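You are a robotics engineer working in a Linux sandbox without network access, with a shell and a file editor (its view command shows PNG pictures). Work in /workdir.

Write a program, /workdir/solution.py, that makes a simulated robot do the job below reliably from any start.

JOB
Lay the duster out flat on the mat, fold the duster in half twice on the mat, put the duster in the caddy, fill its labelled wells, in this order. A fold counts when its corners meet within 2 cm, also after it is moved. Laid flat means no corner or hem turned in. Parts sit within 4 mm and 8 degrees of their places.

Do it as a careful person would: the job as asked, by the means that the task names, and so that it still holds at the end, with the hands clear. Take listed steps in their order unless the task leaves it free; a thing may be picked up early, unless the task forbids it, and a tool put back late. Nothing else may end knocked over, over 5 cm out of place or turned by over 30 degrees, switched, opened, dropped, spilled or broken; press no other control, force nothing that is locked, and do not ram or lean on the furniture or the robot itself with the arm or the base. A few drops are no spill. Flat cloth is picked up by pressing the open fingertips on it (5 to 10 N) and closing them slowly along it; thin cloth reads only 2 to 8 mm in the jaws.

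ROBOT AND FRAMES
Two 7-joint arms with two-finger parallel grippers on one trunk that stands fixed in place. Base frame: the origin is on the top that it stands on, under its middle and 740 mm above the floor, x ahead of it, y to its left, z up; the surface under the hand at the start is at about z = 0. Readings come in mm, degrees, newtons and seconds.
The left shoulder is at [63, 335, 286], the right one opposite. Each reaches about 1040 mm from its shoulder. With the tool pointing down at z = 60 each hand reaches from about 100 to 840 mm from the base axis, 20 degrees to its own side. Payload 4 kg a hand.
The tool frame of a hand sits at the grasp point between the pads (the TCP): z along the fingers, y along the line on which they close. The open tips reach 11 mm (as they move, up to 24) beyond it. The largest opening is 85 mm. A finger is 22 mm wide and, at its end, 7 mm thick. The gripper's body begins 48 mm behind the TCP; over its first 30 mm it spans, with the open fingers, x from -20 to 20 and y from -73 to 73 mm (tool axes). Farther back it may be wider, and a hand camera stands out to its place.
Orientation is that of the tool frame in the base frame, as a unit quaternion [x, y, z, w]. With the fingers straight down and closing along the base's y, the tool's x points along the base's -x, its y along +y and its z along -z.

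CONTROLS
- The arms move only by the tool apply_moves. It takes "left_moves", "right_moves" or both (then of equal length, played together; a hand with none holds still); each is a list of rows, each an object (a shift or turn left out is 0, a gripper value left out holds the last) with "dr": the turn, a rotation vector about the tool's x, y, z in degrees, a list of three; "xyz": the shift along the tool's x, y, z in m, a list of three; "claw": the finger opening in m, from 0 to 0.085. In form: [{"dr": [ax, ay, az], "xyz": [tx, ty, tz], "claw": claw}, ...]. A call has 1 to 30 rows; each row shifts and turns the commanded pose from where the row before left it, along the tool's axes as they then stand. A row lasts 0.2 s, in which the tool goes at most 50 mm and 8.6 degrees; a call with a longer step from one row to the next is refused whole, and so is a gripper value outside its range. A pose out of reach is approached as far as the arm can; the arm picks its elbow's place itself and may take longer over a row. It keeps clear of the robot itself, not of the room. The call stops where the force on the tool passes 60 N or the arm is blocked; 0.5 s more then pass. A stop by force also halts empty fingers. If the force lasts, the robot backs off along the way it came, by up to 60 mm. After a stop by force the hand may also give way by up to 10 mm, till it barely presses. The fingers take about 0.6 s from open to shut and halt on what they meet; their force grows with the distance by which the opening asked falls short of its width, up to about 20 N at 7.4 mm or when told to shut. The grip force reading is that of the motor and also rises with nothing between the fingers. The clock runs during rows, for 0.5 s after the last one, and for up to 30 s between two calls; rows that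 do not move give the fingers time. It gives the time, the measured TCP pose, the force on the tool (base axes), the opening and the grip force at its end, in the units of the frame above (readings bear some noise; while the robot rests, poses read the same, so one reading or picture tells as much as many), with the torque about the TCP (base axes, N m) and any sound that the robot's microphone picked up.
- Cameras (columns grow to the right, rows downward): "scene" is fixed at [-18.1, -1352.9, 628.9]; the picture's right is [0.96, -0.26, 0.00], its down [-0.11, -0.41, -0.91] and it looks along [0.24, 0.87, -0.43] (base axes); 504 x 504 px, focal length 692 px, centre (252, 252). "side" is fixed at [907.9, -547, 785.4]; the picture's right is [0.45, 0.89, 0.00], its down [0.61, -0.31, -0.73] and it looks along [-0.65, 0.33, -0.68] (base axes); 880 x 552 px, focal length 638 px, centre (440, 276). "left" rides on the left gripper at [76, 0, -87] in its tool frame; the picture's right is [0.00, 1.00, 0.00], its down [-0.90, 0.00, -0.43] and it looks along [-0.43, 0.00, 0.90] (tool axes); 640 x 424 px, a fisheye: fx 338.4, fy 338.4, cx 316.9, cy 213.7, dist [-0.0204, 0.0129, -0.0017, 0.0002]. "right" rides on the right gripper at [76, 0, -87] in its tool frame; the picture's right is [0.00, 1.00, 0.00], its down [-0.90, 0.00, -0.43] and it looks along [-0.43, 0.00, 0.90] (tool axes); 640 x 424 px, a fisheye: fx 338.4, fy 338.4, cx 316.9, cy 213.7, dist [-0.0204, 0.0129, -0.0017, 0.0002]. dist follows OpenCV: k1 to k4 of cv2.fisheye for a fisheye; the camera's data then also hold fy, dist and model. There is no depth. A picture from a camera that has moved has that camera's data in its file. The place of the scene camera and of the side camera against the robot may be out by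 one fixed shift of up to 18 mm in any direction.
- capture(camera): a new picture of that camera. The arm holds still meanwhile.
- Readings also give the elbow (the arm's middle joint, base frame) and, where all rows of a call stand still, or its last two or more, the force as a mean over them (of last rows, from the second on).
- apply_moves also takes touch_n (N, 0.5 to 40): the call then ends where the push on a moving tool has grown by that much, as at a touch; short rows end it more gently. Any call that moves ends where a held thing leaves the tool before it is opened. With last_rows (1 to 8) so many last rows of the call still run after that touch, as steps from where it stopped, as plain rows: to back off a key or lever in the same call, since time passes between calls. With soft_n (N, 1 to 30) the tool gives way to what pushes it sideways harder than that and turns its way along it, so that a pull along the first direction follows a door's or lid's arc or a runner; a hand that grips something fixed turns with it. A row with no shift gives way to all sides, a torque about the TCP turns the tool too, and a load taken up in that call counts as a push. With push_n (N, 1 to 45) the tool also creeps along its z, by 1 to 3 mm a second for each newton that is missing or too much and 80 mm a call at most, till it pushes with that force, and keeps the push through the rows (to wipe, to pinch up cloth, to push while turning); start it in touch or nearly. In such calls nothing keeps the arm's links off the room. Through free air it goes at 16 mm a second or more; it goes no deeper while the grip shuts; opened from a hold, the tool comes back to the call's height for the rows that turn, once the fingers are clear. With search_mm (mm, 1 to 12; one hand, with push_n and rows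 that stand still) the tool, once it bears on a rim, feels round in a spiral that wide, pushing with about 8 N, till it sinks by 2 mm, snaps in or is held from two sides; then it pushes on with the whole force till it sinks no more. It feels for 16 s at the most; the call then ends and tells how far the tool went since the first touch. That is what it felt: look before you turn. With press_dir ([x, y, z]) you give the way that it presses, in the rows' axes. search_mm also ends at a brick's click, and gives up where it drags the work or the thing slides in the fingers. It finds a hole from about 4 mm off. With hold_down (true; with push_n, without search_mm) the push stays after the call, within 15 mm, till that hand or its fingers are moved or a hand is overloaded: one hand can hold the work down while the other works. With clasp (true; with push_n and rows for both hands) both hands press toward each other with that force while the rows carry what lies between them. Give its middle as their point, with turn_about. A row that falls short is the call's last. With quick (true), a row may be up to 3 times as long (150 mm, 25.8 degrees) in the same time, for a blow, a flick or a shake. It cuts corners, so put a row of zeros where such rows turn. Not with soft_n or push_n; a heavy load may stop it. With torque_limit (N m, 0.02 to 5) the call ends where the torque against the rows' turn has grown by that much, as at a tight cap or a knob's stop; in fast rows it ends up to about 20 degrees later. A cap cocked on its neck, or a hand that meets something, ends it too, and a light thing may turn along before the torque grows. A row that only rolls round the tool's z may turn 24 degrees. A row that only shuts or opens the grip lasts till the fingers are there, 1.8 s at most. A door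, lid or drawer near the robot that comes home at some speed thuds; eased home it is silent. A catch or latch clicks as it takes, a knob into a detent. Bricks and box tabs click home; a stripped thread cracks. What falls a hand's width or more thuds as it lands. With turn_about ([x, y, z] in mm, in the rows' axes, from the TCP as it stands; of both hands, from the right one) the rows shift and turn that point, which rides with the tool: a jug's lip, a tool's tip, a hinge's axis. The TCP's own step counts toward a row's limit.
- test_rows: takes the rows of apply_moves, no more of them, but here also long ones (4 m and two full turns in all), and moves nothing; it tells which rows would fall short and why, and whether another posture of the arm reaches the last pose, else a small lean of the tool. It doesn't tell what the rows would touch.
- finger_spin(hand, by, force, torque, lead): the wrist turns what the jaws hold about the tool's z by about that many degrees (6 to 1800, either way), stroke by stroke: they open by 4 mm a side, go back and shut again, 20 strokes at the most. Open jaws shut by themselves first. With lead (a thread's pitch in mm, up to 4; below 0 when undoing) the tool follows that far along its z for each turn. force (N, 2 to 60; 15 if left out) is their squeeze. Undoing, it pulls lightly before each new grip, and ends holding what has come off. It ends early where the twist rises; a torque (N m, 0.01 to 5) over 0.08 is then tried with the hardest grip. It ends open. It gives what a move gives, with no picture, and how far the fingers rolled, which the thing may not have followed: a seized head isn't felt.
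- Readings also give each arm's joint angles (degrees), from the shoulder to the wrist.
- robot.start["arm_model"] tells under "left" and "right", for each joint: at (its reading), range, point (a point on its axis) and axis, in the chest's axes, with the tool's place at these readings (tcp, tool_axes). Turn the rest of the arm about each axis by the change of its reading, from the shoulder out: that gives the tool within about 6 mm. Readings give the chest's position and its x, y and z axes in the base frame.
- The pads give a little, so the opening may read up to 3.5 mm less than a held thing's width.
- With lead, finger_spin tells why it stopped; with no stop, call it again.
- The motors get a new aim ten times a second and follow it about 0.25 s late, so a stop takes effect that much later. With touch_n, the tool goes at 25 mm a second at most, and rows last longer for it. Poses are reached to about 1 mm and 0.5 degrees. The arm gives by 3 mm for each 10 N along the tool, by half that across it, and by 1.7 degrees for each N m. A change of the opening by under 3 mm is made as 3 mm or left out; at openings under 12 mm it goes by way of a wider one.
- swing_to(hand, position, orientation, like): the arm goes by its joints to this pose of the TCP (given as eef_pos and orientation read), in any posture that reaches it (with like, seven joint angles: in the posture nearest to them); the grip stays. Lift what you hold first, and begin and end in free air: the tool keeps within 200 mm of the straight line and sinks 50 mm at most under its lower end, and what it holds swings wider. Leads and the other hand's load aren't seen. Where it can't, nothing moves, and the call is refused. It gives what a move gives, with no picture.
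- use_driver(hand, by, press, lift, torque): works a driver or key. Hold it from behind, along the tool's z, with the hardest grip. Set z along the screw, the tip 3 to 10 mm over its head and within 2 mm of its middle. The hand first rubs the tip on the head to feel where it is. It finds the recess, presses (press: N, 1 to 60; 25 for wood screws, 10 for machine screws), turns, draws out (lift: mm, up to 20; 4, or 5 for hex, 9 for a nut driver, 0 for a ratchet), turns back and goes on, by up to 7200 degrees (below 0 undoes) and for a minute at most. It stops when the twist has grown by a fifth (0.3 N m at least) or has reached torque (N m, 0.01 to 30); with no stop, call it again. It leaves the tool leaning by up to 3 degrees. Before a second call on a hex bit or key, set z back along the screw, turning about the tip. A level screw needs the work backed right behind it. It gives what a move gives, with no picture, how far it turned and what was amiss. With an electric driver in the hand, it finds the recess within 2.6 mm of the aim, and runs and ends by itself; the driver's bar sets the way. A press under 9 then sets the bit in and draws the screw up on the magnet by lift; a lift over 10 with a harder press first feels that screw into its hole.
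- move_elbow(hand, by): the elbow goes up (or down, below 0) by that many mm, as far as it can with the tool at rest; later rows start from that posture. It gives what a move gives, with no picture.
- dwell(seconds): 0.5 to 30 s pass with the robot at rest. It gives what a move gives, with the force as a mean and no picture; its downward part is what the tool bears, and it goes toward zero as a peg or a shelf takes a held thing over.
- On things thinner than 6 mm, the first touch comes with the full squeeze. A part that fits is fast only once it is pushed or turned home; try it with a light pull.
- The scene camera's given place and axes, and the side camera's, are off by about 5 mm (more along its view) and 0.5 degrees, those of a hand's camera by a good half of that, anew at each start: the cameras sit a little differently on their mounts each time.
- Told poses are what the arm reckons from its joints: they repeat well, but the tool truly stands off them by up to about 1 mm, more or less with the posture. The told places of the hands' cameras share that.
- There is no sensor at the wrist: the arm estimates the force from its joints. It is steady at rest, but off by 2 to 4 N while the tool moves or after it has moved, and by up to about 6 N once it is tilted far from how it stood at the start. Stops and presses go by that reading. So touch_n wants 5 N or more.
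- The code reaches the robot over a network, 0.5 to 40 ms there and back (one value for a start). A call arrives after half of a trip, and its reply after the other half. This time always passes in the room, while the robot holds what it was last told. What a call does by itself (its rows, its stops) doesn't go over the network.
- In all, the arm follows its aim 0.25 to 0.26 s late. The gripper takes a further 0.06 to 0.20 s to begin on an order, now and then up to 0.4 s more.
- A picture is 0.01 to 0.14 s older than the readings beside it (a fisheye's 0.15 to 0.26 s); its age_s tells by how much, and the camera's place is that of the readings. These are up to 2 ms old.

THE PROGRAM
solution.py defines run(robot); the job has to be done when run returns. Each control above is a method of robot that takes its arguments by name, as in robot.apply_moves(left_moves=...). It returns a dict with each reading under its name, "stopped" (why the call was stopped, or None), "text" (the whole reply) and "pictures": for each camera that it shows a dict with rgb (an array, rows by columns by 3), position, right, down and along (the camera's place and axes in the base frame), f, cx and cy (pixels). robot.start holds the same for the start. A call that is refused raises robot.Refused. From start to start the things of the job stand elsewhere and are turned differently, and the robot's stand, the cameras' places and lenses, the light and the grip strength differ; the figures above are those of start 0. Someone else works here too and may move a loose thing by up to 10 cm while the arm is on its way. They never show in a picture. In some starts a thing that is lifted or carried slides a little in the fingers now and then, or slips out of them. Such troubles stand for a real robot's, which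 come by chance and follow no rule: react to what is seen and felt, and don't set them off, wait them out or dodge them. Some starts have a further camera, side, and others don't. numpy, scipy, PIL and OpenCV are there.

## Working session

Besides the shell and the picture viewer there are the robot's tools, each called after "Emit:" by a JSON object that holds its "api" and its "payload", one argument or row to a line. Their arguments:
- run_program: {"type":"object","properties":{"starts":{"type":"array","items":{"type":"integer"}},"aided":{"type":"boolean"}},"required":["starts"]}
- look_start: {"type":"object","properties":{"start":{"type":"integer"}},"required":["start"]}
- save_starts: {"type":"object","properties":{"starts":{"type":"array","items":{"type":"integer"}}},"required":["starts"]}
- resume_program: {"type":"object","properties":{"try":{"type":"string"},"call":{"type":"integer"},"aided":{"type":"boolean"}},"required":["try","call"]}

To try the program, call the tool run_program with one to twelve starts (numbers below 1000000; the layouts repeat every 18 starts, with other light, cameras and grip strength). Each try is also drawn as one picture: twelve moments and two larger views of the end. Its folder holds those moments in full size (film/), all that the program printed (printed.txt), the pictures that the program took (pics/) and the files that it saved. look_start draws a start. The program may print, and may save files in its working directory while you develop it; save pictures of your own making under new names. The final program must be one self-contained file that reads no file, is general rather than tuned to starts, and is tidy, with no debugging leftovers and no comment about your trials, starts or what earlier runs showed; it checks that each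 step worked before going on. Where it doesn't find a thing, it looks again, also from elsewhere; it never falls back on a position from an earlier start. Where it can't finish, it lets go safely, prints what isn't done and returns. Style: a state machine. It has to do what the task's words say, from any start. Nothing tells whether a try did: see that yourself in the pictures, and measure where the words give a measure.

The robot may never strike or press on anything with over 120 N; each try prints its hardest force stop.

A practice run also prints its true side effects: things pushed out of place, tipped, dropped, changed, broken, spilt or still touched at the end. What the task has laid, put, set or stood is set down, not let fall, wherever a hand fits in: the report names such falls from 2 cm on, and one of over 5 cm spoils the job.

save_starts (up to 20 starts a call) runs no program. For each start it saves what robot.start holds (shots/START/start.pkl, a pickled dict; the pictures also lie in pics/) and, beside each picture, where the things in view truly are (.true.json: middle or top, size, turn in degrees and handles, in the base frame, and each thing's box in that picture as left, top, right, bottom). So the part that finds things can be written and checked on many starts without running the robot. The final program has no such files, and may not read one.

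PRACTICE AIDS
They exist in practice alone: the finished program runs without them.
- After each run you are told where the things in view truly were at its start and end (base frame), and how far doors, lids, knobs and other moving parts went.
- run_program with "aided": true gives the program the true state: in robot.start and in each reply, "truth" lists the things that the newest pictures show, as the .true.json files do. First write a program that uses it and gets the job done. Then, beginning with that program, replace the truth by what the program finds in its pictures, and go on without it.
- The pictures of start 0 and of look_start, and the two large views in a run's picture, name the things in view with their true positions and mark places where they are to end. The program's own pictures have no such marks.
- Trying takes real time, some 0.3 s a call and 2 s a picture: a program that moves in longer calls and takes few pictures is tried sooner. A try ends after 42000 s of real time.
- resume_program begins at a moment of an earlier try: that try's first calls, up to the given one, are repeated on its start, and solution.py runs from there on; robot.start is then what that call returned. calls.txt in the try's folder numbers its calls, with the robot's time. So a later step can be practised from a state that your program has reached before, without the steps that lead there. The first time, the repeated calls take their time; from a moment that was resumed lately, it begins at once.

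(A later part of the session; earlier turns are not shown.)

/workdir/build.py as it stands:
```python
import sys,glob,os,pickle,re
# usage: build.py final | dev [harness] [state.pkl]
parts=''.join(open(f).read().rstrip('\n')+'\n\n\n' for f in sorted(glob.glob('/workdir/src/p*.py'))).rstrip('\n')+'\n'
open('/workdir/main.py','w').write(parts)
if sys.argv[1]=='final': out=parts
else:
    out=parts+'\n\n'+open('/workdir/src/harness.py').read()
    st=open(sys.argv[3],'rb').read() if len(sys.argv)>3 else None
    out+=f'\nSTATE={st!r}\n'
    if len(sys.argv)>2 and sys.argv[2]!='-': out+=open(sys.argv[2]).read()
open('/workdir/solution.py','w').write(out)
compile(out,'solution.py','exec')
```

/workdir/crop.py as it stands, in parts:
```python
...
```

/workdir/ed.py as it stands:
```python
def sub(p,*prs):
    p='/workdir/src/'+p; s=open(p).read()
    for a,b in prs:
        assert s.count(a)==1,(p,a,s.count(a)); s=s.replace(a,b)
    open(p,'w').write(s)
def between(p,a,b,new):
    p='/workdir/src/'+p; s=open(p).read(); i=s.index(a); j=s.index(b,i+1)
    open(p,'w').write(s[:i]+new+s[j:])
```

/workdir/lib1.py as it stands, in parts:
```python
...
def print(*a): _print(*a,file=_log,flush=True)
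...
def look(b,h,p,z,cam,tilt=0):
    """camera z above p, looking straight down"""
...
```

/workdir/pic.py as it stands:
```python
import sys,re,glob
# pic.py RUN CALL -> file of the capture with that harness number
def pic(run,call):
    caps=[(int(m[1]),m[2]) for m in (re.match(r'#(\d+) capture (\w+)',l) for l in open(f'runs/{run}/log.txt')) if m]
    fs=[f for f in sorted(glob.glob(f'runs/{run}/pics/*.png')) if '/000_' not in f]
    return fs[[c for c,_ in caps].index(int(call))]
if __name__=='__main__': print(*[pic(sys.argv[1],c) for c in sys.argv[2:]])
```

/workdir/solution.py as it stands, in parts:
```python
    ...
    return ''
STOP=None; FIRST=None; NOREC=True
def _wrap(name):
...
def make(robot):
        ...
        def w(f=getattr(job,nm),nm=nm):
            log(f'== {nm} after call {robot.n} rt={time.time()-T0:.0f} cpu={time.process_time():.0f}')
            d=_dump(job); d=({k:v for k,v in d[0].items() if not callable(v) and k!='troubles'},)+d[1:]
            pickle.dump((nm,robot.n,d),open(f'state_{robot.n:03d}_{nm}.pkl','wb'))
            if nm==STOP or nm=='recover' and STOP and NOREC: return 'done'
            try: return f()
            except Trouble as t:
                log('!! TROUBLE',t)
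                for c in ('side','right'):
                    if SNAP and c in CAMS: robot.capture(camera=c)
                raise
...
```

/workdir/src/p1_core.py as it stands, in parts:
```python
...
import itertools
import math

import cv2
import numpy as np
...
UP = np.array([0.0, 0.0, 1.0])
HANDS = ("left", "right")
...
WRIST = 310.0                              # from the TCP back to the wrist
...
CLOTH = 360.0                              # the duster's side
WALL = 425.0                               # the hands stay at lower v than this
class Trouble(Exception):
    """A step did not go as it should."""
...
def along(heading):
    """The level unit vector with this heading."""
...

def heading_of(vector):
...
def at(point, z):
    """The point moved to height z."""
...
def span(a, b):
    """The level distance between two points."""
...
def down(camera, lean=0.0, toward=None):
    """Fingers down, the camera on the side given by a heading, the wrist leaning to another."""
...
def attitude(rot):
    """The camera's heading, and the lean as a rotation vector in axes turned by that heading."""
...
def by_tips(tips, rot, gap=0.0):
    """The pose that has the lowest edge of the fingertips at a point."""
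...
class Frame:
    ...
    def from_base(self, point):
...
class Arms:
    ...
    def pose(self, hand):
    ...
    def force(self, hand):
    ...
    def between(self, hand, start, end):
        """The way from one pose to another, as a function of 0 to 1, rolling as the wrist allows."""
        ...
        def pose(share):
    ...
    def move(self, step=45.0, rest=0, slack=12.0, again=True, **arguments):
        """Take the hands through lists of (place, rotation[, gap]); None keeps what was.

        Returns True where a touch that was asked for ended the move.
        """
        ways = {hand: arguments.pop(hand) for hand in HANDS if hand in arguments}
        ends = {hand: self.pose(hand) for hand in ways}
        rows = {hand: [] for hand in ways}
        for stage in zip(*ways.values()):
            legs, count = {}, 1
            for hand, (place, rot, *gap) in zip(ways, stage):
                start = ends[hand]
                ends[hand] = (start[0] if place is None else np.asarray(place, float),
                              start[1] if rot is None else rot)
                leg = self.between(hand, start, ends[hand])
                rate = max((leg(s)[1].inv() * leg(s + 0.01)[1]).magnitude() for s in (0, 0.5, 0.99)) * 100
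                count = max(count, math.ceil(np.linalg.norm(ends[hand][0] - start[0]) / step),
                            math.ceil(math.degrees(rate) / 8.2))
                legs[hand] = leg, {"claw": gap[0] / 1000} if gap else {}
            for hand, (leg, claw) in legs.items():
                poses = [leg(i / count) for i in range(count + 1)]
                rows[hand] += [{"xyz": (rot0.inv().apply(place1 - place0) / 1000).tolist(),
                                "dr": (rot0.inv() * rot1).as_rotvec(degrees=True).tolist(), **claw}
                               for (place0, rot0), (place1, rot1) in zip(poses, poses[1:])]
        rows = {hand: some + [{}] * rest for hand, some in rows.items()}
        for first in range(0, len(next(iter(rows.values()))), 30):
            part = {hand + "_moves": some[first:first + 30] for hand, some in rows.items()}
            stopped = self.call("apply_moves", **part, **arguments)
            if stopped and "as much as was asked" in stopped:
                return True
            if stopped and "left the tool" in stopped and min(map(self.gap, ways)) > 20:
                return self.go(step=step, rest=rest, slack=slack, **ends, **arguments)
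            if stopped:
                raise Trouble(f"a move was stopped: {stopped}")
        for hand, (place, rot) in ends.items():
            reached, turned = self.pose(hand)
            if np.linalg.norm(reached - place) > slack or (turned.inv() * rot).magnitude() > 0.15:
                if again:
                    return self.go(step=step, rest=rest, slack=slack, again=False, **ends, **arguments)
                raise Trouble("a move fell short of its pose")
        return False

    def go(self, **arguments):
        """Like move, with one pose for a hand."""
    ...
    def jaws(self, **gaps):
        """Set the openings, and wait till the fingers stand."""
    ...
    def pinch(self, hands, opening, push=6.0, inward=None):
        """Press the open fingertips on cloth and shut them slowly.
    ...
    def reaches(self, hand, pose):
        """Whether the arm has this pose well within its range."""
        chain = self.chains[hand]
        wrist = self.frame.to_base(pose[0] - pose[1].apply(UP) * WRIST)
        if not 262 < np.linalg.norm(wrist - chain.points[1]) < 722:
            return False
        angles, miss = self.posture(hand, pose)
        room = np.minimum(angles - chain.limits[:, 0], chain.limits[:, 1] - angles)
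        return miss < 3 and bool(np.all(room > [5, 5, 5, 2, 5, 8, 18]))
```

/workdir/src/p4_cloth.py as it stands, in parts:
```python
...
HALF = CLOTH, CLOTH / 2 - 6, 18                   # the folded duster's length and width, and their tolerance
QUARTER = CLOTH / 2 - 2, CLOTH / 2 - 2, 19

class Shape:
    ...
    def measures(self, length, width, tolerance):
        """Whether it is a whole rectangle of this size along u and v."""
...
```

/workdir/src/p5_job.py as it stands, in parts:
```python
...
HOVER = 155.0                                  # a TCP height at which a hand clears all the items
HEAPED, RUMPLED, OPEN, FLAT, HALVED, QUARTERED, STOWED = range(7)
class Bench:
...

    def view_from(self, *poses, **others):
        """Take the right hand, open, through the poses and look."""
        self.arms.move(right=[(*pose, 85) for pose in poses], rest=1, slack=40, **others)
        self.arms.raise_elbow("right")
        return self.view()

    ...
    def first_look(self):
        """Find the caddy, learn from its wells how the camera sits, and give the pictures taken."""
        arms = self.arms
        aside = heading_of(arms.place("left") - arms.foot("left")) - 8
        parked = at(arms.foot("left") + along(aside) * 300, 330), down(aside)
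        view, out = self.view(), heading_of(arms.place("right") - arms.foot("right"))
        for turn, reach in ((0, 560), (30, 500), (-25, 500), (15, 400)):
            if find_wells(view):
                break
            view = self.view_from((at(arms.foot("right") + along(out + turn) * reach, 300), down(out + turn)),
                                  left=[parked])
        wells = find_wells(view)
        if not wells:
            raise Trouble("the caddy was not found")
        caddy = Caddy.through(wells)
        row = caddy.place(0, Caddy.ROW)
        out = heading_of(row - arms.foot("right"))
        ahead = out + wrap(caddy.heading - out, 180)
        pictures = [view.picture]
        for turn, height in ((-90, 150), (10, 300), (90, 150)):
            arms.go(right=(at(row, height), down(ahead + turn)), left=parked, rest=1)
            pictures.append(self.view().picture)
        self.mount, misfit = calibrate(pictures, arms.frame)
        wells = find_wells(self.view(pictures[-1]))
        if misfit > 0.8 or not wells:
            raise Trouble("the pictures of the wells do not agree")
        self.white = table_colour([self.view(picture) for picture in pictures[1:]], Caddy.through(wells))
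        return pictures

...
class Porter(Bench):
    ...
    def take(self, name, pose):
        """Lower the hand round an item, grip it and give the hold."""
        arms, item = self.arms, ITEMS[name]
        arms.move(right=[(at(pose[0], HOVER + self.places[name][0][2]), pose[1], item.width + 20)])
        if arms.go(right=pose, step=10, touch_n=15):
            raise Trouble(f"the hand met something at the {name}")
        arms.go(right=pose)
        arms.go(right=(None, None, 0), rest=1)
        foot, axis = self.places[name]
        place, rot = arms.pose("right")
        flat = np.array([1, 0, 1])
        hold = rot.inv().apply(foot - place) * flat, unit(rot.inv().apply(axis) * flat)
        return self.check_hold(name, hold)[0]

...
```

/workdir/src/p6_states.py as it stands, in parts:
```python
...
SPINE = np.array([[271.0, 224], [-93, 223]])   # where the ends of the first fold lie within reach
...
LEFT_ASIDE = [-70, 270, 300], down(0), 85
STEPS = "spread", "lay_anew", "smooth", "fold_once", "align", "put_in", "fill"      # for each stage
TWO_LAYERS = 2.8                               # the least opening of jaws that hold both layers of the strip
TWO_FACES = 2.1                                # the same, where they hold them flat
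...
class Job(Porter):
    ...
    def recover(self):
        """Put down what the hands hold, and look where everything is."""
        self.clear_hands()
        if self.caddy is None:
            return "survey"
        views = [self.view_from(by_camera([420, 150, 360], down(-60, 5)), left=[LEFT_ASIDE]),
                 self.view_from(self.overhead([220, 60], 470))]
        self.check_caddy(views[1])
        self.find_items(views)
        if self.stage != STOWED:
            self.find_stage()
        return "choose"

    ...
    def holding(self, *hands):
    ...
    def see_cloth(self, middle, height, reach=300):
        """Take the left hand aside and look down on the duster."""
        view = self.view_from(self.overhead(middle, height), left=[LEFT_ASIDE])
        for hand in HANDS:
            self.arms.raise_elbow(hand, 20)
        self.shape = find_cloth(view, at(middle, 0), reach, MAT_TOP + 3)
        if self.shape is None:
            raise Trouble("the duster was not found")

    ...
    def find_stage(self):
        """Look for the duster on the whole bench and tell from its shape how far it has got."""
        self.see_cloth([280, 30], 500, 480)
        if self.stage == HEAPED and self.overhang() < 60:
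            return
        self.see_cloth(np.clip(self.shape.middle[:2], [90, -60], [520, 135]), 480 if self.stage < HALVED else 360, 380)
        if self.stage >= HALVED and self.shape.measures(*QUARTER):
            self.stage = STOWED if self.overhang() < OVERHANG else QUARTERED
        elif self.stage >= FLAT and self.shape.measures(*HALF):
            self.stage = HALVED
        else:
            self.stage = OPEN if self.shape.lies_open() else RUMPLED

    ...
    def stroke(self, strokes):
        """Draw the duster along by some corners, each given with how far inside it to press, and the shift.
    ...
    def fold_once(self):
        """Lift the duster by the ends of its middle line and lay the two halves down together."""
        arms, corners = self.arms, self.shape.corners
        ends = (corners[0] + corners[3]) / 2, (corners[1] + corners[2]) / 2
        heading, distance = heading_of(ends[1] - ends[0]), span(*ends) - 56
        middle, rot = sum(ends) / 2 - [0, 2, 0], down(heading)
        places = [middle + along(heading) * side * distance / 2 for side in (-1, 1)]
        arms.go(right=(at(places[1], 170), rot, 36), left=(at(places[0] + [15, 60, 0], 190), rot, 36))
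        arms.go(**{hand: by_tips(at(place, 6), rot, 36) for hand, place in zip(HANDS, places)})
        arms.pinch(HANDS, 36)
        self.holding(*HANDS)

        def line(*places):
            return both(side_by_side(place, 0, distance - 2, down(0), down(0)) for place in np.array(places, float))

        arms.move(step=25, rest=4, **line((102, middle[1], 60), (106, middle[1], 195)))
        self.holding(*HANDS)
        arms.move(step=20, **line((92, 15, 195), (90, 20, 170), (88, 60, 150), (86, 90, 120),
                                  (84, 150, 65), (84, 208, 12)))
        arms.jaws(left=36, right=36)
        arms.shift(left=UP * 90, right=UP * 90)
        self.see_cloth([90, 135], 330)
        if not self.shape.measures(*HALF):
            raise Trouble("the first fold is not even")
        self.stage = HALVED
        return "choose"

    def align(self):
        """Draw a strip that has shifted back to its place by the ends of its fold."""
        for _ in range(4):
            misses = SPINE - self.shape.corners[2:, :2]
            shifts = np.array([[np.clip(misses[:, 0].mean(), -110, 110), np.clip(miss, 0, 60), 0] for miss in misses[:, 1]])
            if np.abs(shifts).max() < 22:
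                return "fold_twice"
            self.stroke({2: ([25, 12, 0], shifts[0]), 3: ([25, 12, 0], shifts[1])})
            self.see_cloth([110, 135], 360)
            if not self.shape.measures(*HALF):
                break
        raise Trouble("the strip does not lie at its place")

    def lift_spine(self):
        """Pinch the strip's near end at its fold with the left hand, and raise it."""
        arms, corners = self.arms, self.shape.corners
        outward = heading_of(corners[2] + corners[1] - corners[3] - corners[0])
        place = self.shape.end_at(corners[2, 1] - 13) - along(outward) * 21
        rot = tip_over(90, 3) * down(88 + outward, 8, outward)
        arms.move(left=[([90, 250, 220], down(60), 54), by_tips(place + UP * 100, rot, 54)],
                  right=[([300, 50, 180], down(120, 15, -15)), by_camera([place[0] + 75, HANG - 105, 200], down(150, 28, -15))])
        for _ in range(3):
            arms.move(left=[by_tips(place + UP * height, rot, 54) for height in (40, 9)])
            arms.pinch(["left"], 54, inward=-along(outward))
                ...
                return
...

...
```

```bash
cd /workdir && awk '/== fill after call 179/{p=1} p{n++; if(n<22)print}' runs/143_start19/log.txt | sed -E 's/ own \[\[.*//; s/right joints allow a turn about the tool.s z of: \[[-0-9., ]*\]//' | grep -vE '^ +> *$' | cut -c1-260; grep -n 'true polish' runs/143_start19/log.txt;  awk '/== park after call 299/{p=1} p{n++; if(n<16)print}' runs/143_start19/log.txt | sed -E 's/ own \[\[.*//; s/(left|right) joints allow a turn about the tool.s z of: \[[-0-9., ]*\]//g' | grep -vE '^ +> *$' | cut -c1-260; cat src/p3_items.py | sed -n 1,60p
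```

```text
== fill after call 179 rt=612 cpu=13
#180 t=323.2 ap r [634.4 277.2 153.2] F=[0.4 0.1 1.7] gap=85.2 J=[ -1  65   8  26  -8  90 -26] 
#181 capture right
      true tool oil dropper [386.8  87.   58. ] tilt 0
   standing 52 [589.2 266.9   0. ] 0 0.69
#182 t=324.1 ap r [589.1 266.1 156.1] F=[1.4 0.6 1.3] gap=72.5 J=[  3  55   8  46  -7  80 -27] 
#183 t=329.1 ap r [590.4 269.   53.4] F=[-0.1  0.1 11.5] gap=73.9 J=[  2  61   7  54  -8  65 -26] 
#184 t=329.8 ap r [586.7 264.4  38. ] F=[0.5 0.2 2. ] gap=73.7 J=[  3  62   8  54  -7  65 -26] 
#185 t=331.3 ap r [587. 264.  38.] F=[ 1.3 -0.1  1.1] gap=0.0 J=[  3  62   8  54  -7  65 -26] 
!! TROUBLE the polish is not in the hand
== recover after call 185 rt=619 cpu=13
#186 t=332.6 ap l [-70.3 271.2 300. ] F=[-0.   0.3 -1.7] gap=85.2 J=[ 38  -4  -6 112   0  72   1] 
#186 t=332.6 ap r [587. 264.  38.] F=[ 1.3 -0.1  1. ] gap=22.1 J=[  3  62   8  54  -7  65 -26] 
     > left joints allow a turn about the tool's z of: [170.0, -170.0] 
#187 t=334.1 ap l [-70.3 271.2 300. ] F=[ 0.2  0.4 -1.7] gap=85.2 J=[ 38  -4  -6 112   0  72   1] 
#187 t=334.1 ap r [587.2 263.6 184.9] F=[ 0.4 -0.1  0.2] gap=22.1 J=[  3  54   8  42  -6  84 -27] 
5:      true polish tin [345.1 176.8  23. ] tilt 0
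56:      true polish tin [589.7 265.9  41. ] tilt 1
70:      true polish tin [589.  265.2  23. ] tilt 0
510:      true polish tin [558.6 309.7  26. ] tilt 89
== park after call 299 rt=781 cpu=37
#300 t=547.7 ap r [548.3 275.1 181.7] F=[1.1 0.  2.2] gap=84.7 J=[20 64 21 31  7 98 85] stopped in row 12 (right hand): the arm was blocked; the commanded pose is now the measured one
     >  the right wrist leant on something, up to 93 N hardest press of base, trunk or arm so far: 41 N stops so far: 1 stopped in row 12 (right hand): the arm was blocked; the commanded pose is now the measured one
!! TROUBLE a move was stopped: stopped in row 12 (right hand): the arm was blocked; the commanded pose is now the measured one
== recover after call 300 rt=783 cpu=37
#301 t=548.6 ap l [-70.5 270.8 300.1] F=[ 0.3  0.  -1.4] gap=85.2 J=[ 38  -4  -6 111   0  72   1] 
#301 t=548.6 ap r [547.9 274.7 182.1] F=[0.6 0.3 1.8] gap=84.7 J=[20 64 21 31  7 98 85] 
     >   the right wrist leant on something, up to 48 N hardest press of base, trunk or arm so far: 48 N stops so far: 1
#302 t=549.4 ap l [-70.4 271.  300. ] F=[ 0.1 -0.1 -1.4] gap=85.2 J=[ 38  -4  -6 111   0  72   1] 
#302 t=549.4 ap r [548.2 275.8 185.5] F=[ 1.1 -0.1  1.8] gap=84.7 J=[19 63 21 30  7 98 86] 
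     >   the right wrist leant on something, up to 48 N hardest press of base, trunk or arm so far: 48 N stops so far: 1
#303 t=550.1 ap l [-70.5 271.  300. ] F=[ 0.3 -0.4 -1.3] gap=85.2 J=[ 38  -4  -6 111   0  72   1] stopped in row 2 (right hand): the arm was blocked; the commanded pose is now the measured one
#303 t=550.1 ap r [545.7 273.9 186.1] F=[1.3 0.4 2.5] gap=84.7 J=[19 63 21 30  6 99 85] stopped in row 2 (right hand): the arm was blocked; the commanded pose is now the measured one
     >   the right wrist leant on something, up to 56 N hardest press of base, trunk or arm so far: 48 N stops so far: 2 stopped in row 2 (right hand): the arm was blocked; the commanded pose is now the measured one
!! TROUBLE a move was stopped: stopped in row 2 (right hand): the arm was blocked; the commanded pose is now the measured one
# ---------------------------------------------------------------- the things for the wells

@dataclasses.dataclass(frozen=True)
class Item:
    """A round thing: its size, the height to grip it at and its painted bands."""

    width: float
    height: float
    grip: float
    bands: tuple        # (paint, from, to, radius, whether its upper face shows)
    rings: tuple        # (height, radius) of its ends and of the edges between its colours


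ITEMS = {
    "polish": Item(52, 46, 46, (("blue", 6, 46, 26, True),),
                   ((5.5, 25.5), (31, 25.5), (33, 26), (46, 26))),
    "grease": Item(30, 80, 54, (("green", 0, 28, 14, False), ("dark", 61, 80, 15, True)),
                   ((0.5, 14), (29, 14), (58, 14), (61, 15), (80, 15))),
    "brush": Item(26, 106, 66, (("wood", 0, 66, 13, False), ("dark", 79, 106, 12.5, True)),
                  ((0, 13), (66.5, 13), (79.5, 12.6), (104, 12.6))),
    "oil": Item(35, 108, 62, (("red", 29, 62, 17.5, False), ("red", 75, 89, 7, True)),
                ((0, 17.5), (29, 17.7), (62.5, 17.7), (75, 7), (89, 7))),
}


def unit(vectors):
    return vectors / (np.linalg.norm(vectors, axis=-1, keepdims=True) + 1e-9)


def ring(radius, angles, height):
    return [at(along(angle) * radius, height) for angle in angles]


def facing_frames(view, points, axes):
    """For each axis through a point, axes that run toward the camera, sideways and along it."""
    sight = view.place - points
    front = unit(sight - axes * (sight * axes).sum(-1, keepdims=True))
    return np.stack([front, np.cross(axes, front), axes], 1)


def painted(view, paint, feet, frames, marks):
    """For each pose, the share of the marks that are seen on a paint."""
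    return view.sample(view.paints[paint], feet[:, None] + np.array(marks) @ frames, 0.0).mean(1)


def band_contrast(view, band, feet, axes):
    """For each pose, how much more of a band's paint lies inside its outline than around it.

    Also gives the band's apparent size as a weight.
    """
    paint, start, end, radius, capped = band
    sight = view.place - (feet + axes * end)
    distance = np.linalg.norm(sight, axis=-1)
    facing = (sight * axes).sum(-1) / distance
    share = functools.partial(painted, view, paint, feet, facing_frames(view, feet + axes * end, axes))
    heights = np.linspace(start + 3, end - 2, 4)
    weight = (end - start) * 2 * radius * np.sqrt(1 - np.minimum(facing ** 2, 1))
    total = weight * (share([m for z in heights for m in ring(radius, (-55, -20, 20, 55), z)])
                      - share([m for z in heights for m in ring(radius + 3.5, (-90, 90), z)]))
    if capped:
```

```bash
cd /workdir && sed -n '/^def find_lying/,$p' src/p3_items.py
```

```text
def find_lying(views, item, middle, reach, ground):
    """The same for an item that lies on its side."""
    paint, start, end, radius, _ = item.bands[0]
    steps = np.arange(-reach, reach + 1, 4.0)
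    cells = np.stack([*np.meshgrid(steps, steps), np.zeros((len(steps),) * 2)], -1) + middle
    cells[..., 2] = ground(cells) + item.width / 2
    seen = np.mean([view.sample(view.paints[paint], cells, 0.0) for view in views], 0)
    blobs = ndimage.gaussian_filter(seen, radius / 8) - ndimage.gaussian_filter(seen, radius / 2)
    centres = cells.reshape(-1, 3)[np.argsort(-blobs, axis=None)[:250]]
    headings = np.arange(0, 360, 12.0)
    for _ in range(2):
        axes = np.repeat([along(heading) for heading in headings], len(centres), 0)
        feet = np.tile(centres, (len(headings), 1)) - axes * (start + end) / 2
        scores = likeness(views, item, feet, axes) + distinctness(views, item, feet, axes)
        scores -= 0.15 * (ground(feet) != ground(feet + axes * item.height))
        near = (scores > scores.max() - 0.02) & (axes @ axes[scores.argmax()] > 0.95)
        near &= np.linalg.norm(feet - feet[scores.argmax()], axis=1) < 12
        foot, axis = feet[near].mean(0), unit(axes[near].mean(0))
        centres = level_grid(foot + axis * (start + end) / 2, 7, 1.0)
        headings = heading_of(axis) + np.arange(-12, 13, 2.0)
    return foot, axis, likeness(views, item, foot[None], axis[None])[0]


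def find_item(views, item, middle, reach, ground):
    """An item's foot and axis, its likeness, and by how much standing or lying leads over the other."""
    poses = [find(views, item, middle, reach, ground) for find in (find_standing, find_lying)]
    standing, lying = (score + distinctness(views, item, foot[None], axis[None])[0] for foot, axis, score in poses)
    lead = standing - lying + (0.35 if item.height < item.width else 0.03)
    return *poses[int(lead < 0)], abs(lead)


def edge_match(view, item, feet, axes, blur):
    """For each pose of an item that runs up and down in the picture, how well edges lie on its outline."""
    level, upright = (cv2.GaussianBlur(edges, (0, 0), blur) for edges in view.edges)
    frames = facing_frames(view, feet, axes)

    def found(edges, marks):
        return view.sample(edges, feet[:, None] + np.array(marks) @ frames, 0.0).mean(1)

    distance = np.median(np.linalg.norm(np.cross(view.place - feet, axes), axis=-1))
    flank = math.degrees(math.acos(min(0.9, item.width / 2 / distance)))
    sides = [mark for (low, radius), (high, upper) in zip(item.rings, item.rings[1:]) if abs(upper - radius) < 2
             for z in np.arange(low + 2, high - 1, 4) for mark in ring(radius, (-flank, flank), z)]
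    total = 2 * found(upright, sides)
    for height, radius in item.rings:
        total += found(level, ring(radius, range(-48, 49, 8), height))
    for sign, (height, radius) in ((-1, item.rings[0]), (1, item.rings[-1])):
        faced = sign * ((view.place - feet - axes * height) * axes).sum(-1) > 0
        total += faced * found(level, ring(radius, range(132, 229, 8), height))
    paint, start, end, radius, _ = item.bands[0]
    within, beyond = (found(view.paints[paint], [mark for z in heights for mark in ring(radius, (-25, 25), z)])
                      for heights in (np.linspace(start + 3, end - 3, 6), [start - 7, start - 14]))
    aslant = np.linalg.norm(np.cross(unit(view.place - feet - axes * item.grip), axes), axis=-1)
    return (total / (len(item.rings) + 3) + 0.15 * within - 0.3 * beyond) * np.minimum(aslant / 0.2, 1)


def find_held(view, item, pose, hold):
    """How an item sits between the fingers now, given how it sat: its foot and axis in the tool frame."""
    place, rot = pose
    foot, axis = hold
    pivot = foot - axis * (foot @ axis)
    ways = np.array([np.cross([0, 1, 0], axis), -axis])
    best = np.array([0.0, 9.0, 0.0])
    for pitch, counts, blur in ((1.5, (8, 12, 14), 2.2), (0.4, (8, 14, 8), 0.6)):
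        ranges = [np.arange(-count, count + 1) * pitch * scale for count, scale in zip(counts, (1, 1, 1.4))]
        changes = np.stack(np.meshgrid(*ranges), -1).reshape(-1, 3) + best
        turns = Rotation.from_euler("y", changes[:, 2:], degrees=True)
        feet, axes = pivot + turns.apply(foot - pivot) + changes[:, :2] @ ways, turns.apply(axis)
        scores = edge_match(view, item, place + rot.apply(feet), rot.apply(axes), blur)
        scores -= (feet * -axes).sum(-1) > item.height + 18
        chosen = np.argmax(scores - np.abs(changes) @ [0.006, 0.001, 0.002] + 0.015 * np.minimum(changes[:, 1], 0))
        best = changes[chosen]
    return feet[chosen], axes[chosen]


# ---------------------------------------------------------------- room for the hand

def box_points(middle, half):
    axes = [np.linspace(-size, size, int(size / 5) + 2) for size in half]
    grid = np.stack(np.meshgrid(*axes), -1).reshape(-1, 3)
    return grid[np.isclose(np.abs(grid), half).any(1)] + middle


@functools.cache
def hand_points(gap):
    """Points on the outside of a hand, in its tool frame."""
    wrist = [at(along(angle) * 44, z) for angle in range(0, 360, 20) for z in range(-330, -90, 15)]
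    fingers = [box_points([0, side * (gap / 2 + 5), -8], [11, 5, 31]) for side in (-1, 1)]
    return np.vstack([*fingers, wrist, box_points([0, 0, -42], [15, 40 + gap / 3, 10]),
                      box_points([0, 0, -76], [20, 64 + gap / 9, 26]), box_points([81, 0, -97], [25, 21, 20]),
                      box_points([58, 0, -128], [22, 8, 22]), box_points([56, 0, -195], [18, 47, 20])])


def item_points(item, foot, axis):
    """Points on the outside of an item."""
    turn = Rotation.align_vectors([axis], [UP])[0]
    return foot + turn.apply([mark for z in np.linspace(0, item.height, 6)
                              for mark in ring(item.width / 2, range(0, 360, 30), z)])


def room(points, posts, caddy, heap):
    """The least distance of points from upright posts (foot, radius, height), the caddy and the wall.

    heap is how high the duster rises in the caddy's tray.
    """
    def outside(level, above):
        return np.where((level > 0) & (above > 0), np.hypot(level, above), np.maximum(level, above)).min()

    heights = points[:, 2]
    gaps = [outside(np.linalg.norm((points - foot)[:, :2], axis=1) - radius, heights - height)
            for foot, radius, height in posts]
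    in_tray = np.abs(caddy.local(points)[:, :2]).max(1) - Caddy.TRAY
    rim = np.maximum(caddy.distance(points), -in_tray)
    return min(*gaps, outside(rim, heights - Caddy.TOP), outside(in_tray, heights - heap),
               WALL - points[:, 1].max())
```

```bash
cd /workdir && awk '/== fold_once/{p=1} p{n++; if(n<200)print}' runs/143_start9/log.txt | grep -E '==|!!|cloth \[|own' | sed -E 's/, /,/g; s/ +/ /g' | uniq -f3 | cut -c1-170 | head -60; python crop.py 'the first' 143_start9
```

```text
== fold_once after call 97 rt=346 cpu=10
 own [[-103,-115,3],[258,-112,1],[262,212,1],[-99,204,5]] D 490/490 open 0.92 top 15.0
 own [[-81,41,32],[265,22,27],[276,45,28],[-62,48,31]] D 357/357 open 0.1 top 205.0
 own [[-102,47,4],[261,47,2],[270,64,1],[-87,59,3]] D 372/372 open 0.48 top 30.0
 own [[-100,47,4],[262,45,1],[272,61,1],[-85,59,3]] D 371/371 open 0.5 top 35.0
 own [[-100,47,4],[262,45,1],[272,60,1],[-85,59,3]] D 372/372 open 0.5 top 34.0
#106 capture right own [[-100,47,4],[262,45,1],[272,60,1],[-85,59,3]] D 372/372 open 0.5 top 34.0
 cloth [[-96,46],[262,47],[270,200],[-86,224]] sides [357.5 154. 356.2 178.3] area 0.484 blunt [15.6 29.7 31.1 14.1]
!! TROUBLE the first fold is not even
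== recover after call 107 rt=429 cpu=10
#112 capture right own [[-100,47,4],[262,45,1],[272,60,1],[-85,59,3]] D 372/372 open 0.5 top 34.0
 cloth [[-96,48],[262,44],[253,204],[-87,226]] sides [358.3 159.9 340.8 177.9] area 0.482 blunt [17. 29.7 35.4 15.6]
#121 capture right own [[-100,47,4],[262,45,1],[272,60,1],[-85,59,3]] D 372/372 open 0.5 top 34.0
 cloth [[-98,49],[261,47],[264,200],[-84,225]] sides [358.5 153.7 348.5 176.9] area 0.483 blunt [14.1 29.7 35.4 17. ]
== lay_anew after call 122 rt=451 cpu=13
 own [[-100,47,4],[262,44,2],[272,59,1],[-85,59,3]] D 371/371 open 0.5 top 34.0
 own [[-95,60,4],[260,58,1],[269,72,2],[-79,64,3]] D 364/364 open 0.46 top 31.0
 own [[-95,58,60],[261,64,49],[267,72,61],[-74,37,3]] D 362/362 open 0.43 top 74.0
 own [[315,213,378],[351,-71,384],[353,-62,395],[276,98,139]] D 287/311 open 0.23 top 416.0
 own [[314,211,379],[351,-71,386],[353,-62,396],[245,100,150]] D 284/313 open 0.25 top 417.0
 own [[76,204,131],[116,-78,136],[117,-66,142],[-24,115,3]] D 284/284 open 0.29 top 162.0
 own [[-66,207,3],[-42,-100,17],[-40,-81,10],[-71,132,3]] D 308/308 open 0.37 top 44.0
 own [[-56,217,3],[-57,-106,21],[-49,-96,39],[-70,132,3]] D 323/324 open 0.41 top 44.0
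 own [[-42,223,5],[-88,-125,8],[-76,-128,22],[-71,132,3]] D 352/353 open 0.43 top 44.0
#133 capture right own [[-42,223,5],[-88,-125,8],[-76,-128,22],[-71,132,3]] D 352/353 open 0.43 top 44.0
 cloth [[-100,-121],[48,-128],[85,183],[-63,229]] sides [148.4 312.9 155.2 351.9] area 0.402 blunt [17.8 22. 19.2 13.6]
!! TROUBLE the duster does not lie open
== recover after call 134 rt=572 cpu=13
#139 capture right own [[-42,223,5],[-88,-125,8],[-76,-128,22],[-71,132,3]] D 352/353 open 0.43 top 44.0
 cloth [[-105,-118],[41,-126],[84,183],[-66,228]] sides [146.8 312.1 156. 347.8] area 0.4 blunt [17. 32. 20.6 13.6]
#147 capture right own [[-42,223,5],[-88,-125,8],[-76,-128,22],[-71,132,3]] D 352/353 open 0.43 top 44.0
 cloth [[-102,-122],[47,-127],[82,184],[-66,228]] sides [148.3 313.3 154.7 351.4] area 0.405 blunt [17. 25.6 21.4 14.2]
== lay_anew after call 148 rt=594 cpu=16
 own [[-42,223,3],[-88,-125,8],[-76,-128,21],[-71,132,3]] D 352/353 open 0.43 top 44.0
 own [[-33,346,1],[-86,-11,3],[-82,-20,11],[-73,243,3]] D 370/370 open 0.43 top 42.0
 own [[-33,345,2],[-86,-11,3],[-82,-20,11],[-74,242,3]] D 368/368 open 0.44 top 41.0
#153 capture right own [[-33,345,2],[-86,-11,3],[-82,-20,11],[-74,242,3]] D 368/368 open 0.44 top 41.0
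 cloth [[-100,-10],[34,-21],[80,293],[-60,334]] sides [134. 317.9 146. 346.4] area 0.401 blunt [38.4 30.6 22.8 13.4]
== lay_anew after call 153 rt=630 cpu=16
 own [[-33,363,2],[-88,6,3],[-85,-4,10],[-74,257,1]] D 371/371 open 0.44 top 41.0
 own [[-33,361,2],[-88,6,3],[-85,-4,10],[-75,256,1]] D 369/369 open 0.44 top 41.0
#158 capture right own [[-33,361,2],[-88,6,3],[-85,-4,10],[-75,256,1]] D 369/369 open 0.44 top 41.0
 cloth [[-110,13],[29,-9],[80,307],[-62,339]] sides [141.2 320.5 146.4 329.2] area 0.395 blunt [36.4 28.6 22.2 12.8]
== lay_anew after call 159 rt=646 cpu=16
 own [[-30,374,3],[-90,18,3],[-88,8,10],[-74,268,1]] D 371/371 open 0.44 top 42.0
 own [[-30,373,2],[-90,18,3],[-88,8,10],[-74,268,1]] D 369/370 open 0.44 top 41.0
#164 capture right own [[-30,373,2],[-90,18,3],[-88,8,10],[-74,268,1]] D 369/370 open 0.44 top 41.0
 cloth [[-114,24],[27,4],[82,317],[-63,334]] sides [142.4 317.1 146.3 314. ] area 0.383 blunt [36.4 32.2 21.4 14.2]
== lay_anew after call 164 rt=659 cpu=16
143_start9 cloth [[-96, 46], [262, 47], [270, 200], [-86, 224]] sides [357.5 154.  356.2 178.3] area 0.484 blunt [15.6 29.7 31.1 14.1]
```

View /workdir/a.png

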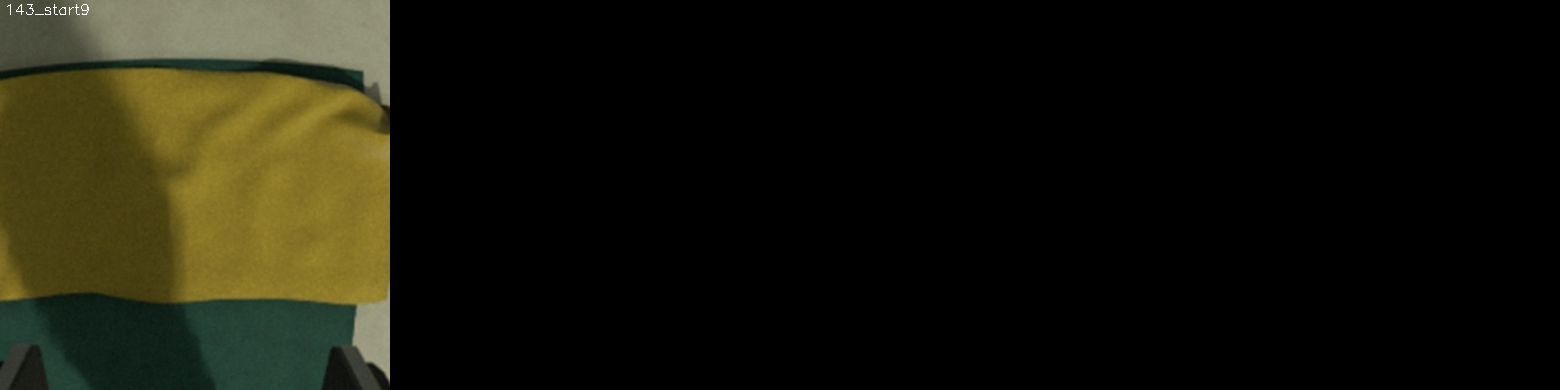

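```bash
cd /workdir && python - <<'E'
from ed import *
sub('p1_core.py',
('''        rows = {hand: [] for hand in ways}
''','''        rows, trails = {hand: [] for hand in ways}, {hand: [] for hand in ways}
'''),
('''                poses = [leg(i / count) for i in range(count + 1)]
''','''                poses = [leg(i / count) for i in range(count + 1)]
                trails[hand] += poses[:-1]
'''),
('''            if stopped:
                raise Trouble(f"a move was stopped: {stopped}")
''','''            if stopped and "blocked" in stopped and again:
                row = max(0, first + int(re.search(r"row (\\d+)|$", stopped)[1] or 0) - 5)
                self.go(again=False, slack=60, **{hand: trail[:row + 1][-1] for hand, trail in trails.items()})
            if stopped:
                raise Trouble(f"a move was stopped: {stopped}")
'''),
('import math\n','import math\nimport re\n'),
('''        return miss < 3 and bool(np.all(room > [5, 5, 5, 2, 5, 8, 18]))
''','''        return miss < 3 and bool(np.all(room > [5, 5, 5, 2, 5, 8, 18]))

    def route(self, hand, pose):
        """The poses by which a raised hand gets to another: straight, or by way of upright ones at an easy reach."""
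        start = self.pose(hand)
        way = [self.between(hand, start, pose)(share) for share in (0.1, 0.3, 0.5, 0.7, 0.9)]
        wrists = np.array([place - rot.apply(UP) * WRIST for place, rot in way])
        shoulder = self.frame.from_base(self.chains[hand].points[1])
        if np.linalg.norm(wrists - shoulder, axis=1).max() < 724 and wrists[:, 1].max() < WALL - 50:
            return [pose]
        stations = []
        for place, rot in (start, pose):
            inward = along(heading_of(shoulder - place)) * np.clip(span(shoulder, place) - 480, 0, 130)
            stations.append((place + inward, down(attitude(rot)[0])))
        return [*stations, pose]
'''))
sub('p5_job.py',
('''    def view_from(self, *poses, **others):
        """Take the right hand, open, through the poses and look."""
        self.arms.move(right=[(*pose, 85) for pose in poses], rest=1, slack=40, **others)
''','''    def view_from(self, pose, left=None):
        """Take the right hand, open, to a pose and look; the left one may go to a pose meanwhile."""
        way = [(*station, 85) for station in self.arms.route("right", pose)]
        self.arms.move(right=way, rest=1, slack=40, **({"left": [left] * len(way)} if left else {}))
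'''),
('left=[parked])','left=parked)'),
('''        arms.move(right=[(at(pose[0], HOVER + self.places[name][0][2]), pose[1], item.width + 20)])
        if arms.go(right=pose, step=10, touch_n=15):
''','''        above = at(pose[0], HOVER + self.places[name][0][2]), pose[1]
        arms.move(right=[(*station, item.width + 20) for station in arms.route("right", above)])
        free = arms.force("right")[2]
        if arms.go(right=pose, step=10, touch_n=15) or arms.force("right")[2] > free + 7:
'''))
sub('p6_states.py',('down(-60, 5)), left=[LEFT_ASIDE])','down(-60, 5)), left=LEFT_ASIDE)'),
('height), left=[LEFT_ASIDE])','height), left=LEFT_ASIDE)'),
('''        arms.go(**{hand: by_tips(at(place, 6), rot, 36) for hand, place in zip(HANDS, places)})
        arms.pinch(HANDS, 36)
        self.holding(*HANDS)
''','''        for attempt in range(3):
            arms.go(**{hand: by_tips(at(place, 6), rot, 36) for hand, place in zip(HANDS, places)})
            arms.pinch(HANDS, 36)
            if min(map(arms.gap, HANDS)) > PLEAT or attempt == 2:
                break
            arms.jaws(left=36, right=36)
        self.holding(*HANDS)
'''),
('TWO_LAYERS = 2.8 ','PLEAT = 1.75                                   # the least opening of jaws that hold a pleat well\nTWO_LAYERS = 2.8 '),
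('''        if not self.shape.measures(*HALF):
            raise Trouble("the first fold is not even")''','''        if not self.shape.measures(*ROUGH_HALF):
            raise Trouble("the first fold is not even")'''),
('elif self.stage >= FLAT and self.shape.measures(*HALF):','elif self.stage >= FLAT and self.shape.measures(*ROUGH_HALF):'))
between('p6_states.py','    def align(self):','    def lift_spine(self):','''    def align(self):
        """Where the strip has shifted or is wrinkled, draw the ends of its fold to their places."""
        for _ in range(5):
            misses = SPINE - self.shape.corners[2:, :2]
            shifts = np.c_[np.clip(misses, [-110, 0], [110, 60]), [0, 0]]
            if self.shape.measures(*HALF) and np.abs(shifts).max() < 22:
                return "fold_twice"
            if not self.shape.measures(*ROUGH_HALF):
                break
            self.stroke({2: ([25, 12, 0], shifts[0]), 3: ([25, 12, 0], shifts[1])})
            self.see_cloth([110, 135], 360)
        print("align: the first fold is not even")
        self.stage = RUMPLED
        return "choose"

''')
sub('p4_cloth.py',('QUARTER = CLOTH','ROUGH_HALF = CLOTH - 10, CLOTH / 2 - 10, 40\nQUARTER = CLOTH'))
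E
grep -n "view_from(" src/*.py | grep -v "def view_from" | wc -l; python build.py dev - && sed -i 's/^STOP=None; FIRST=None; NOREC=True/STOP="fill"; FIRST=None; NOREC=False/; s/if nm==STOP or/if nm in (STOP,STOP and "lay_anew") or/' solution.py && cat > b.sh <<'E'
python build.py dev - && sed -i 's/^STOP=None; FIRST=None; NOREC=True/STOP="fill"; FIRST=None; NOREC=False/; s/if nm==STOP or/if nm in (STOP,STOP and "lay_anew") or/' solution.py
E
```

```text
11
```

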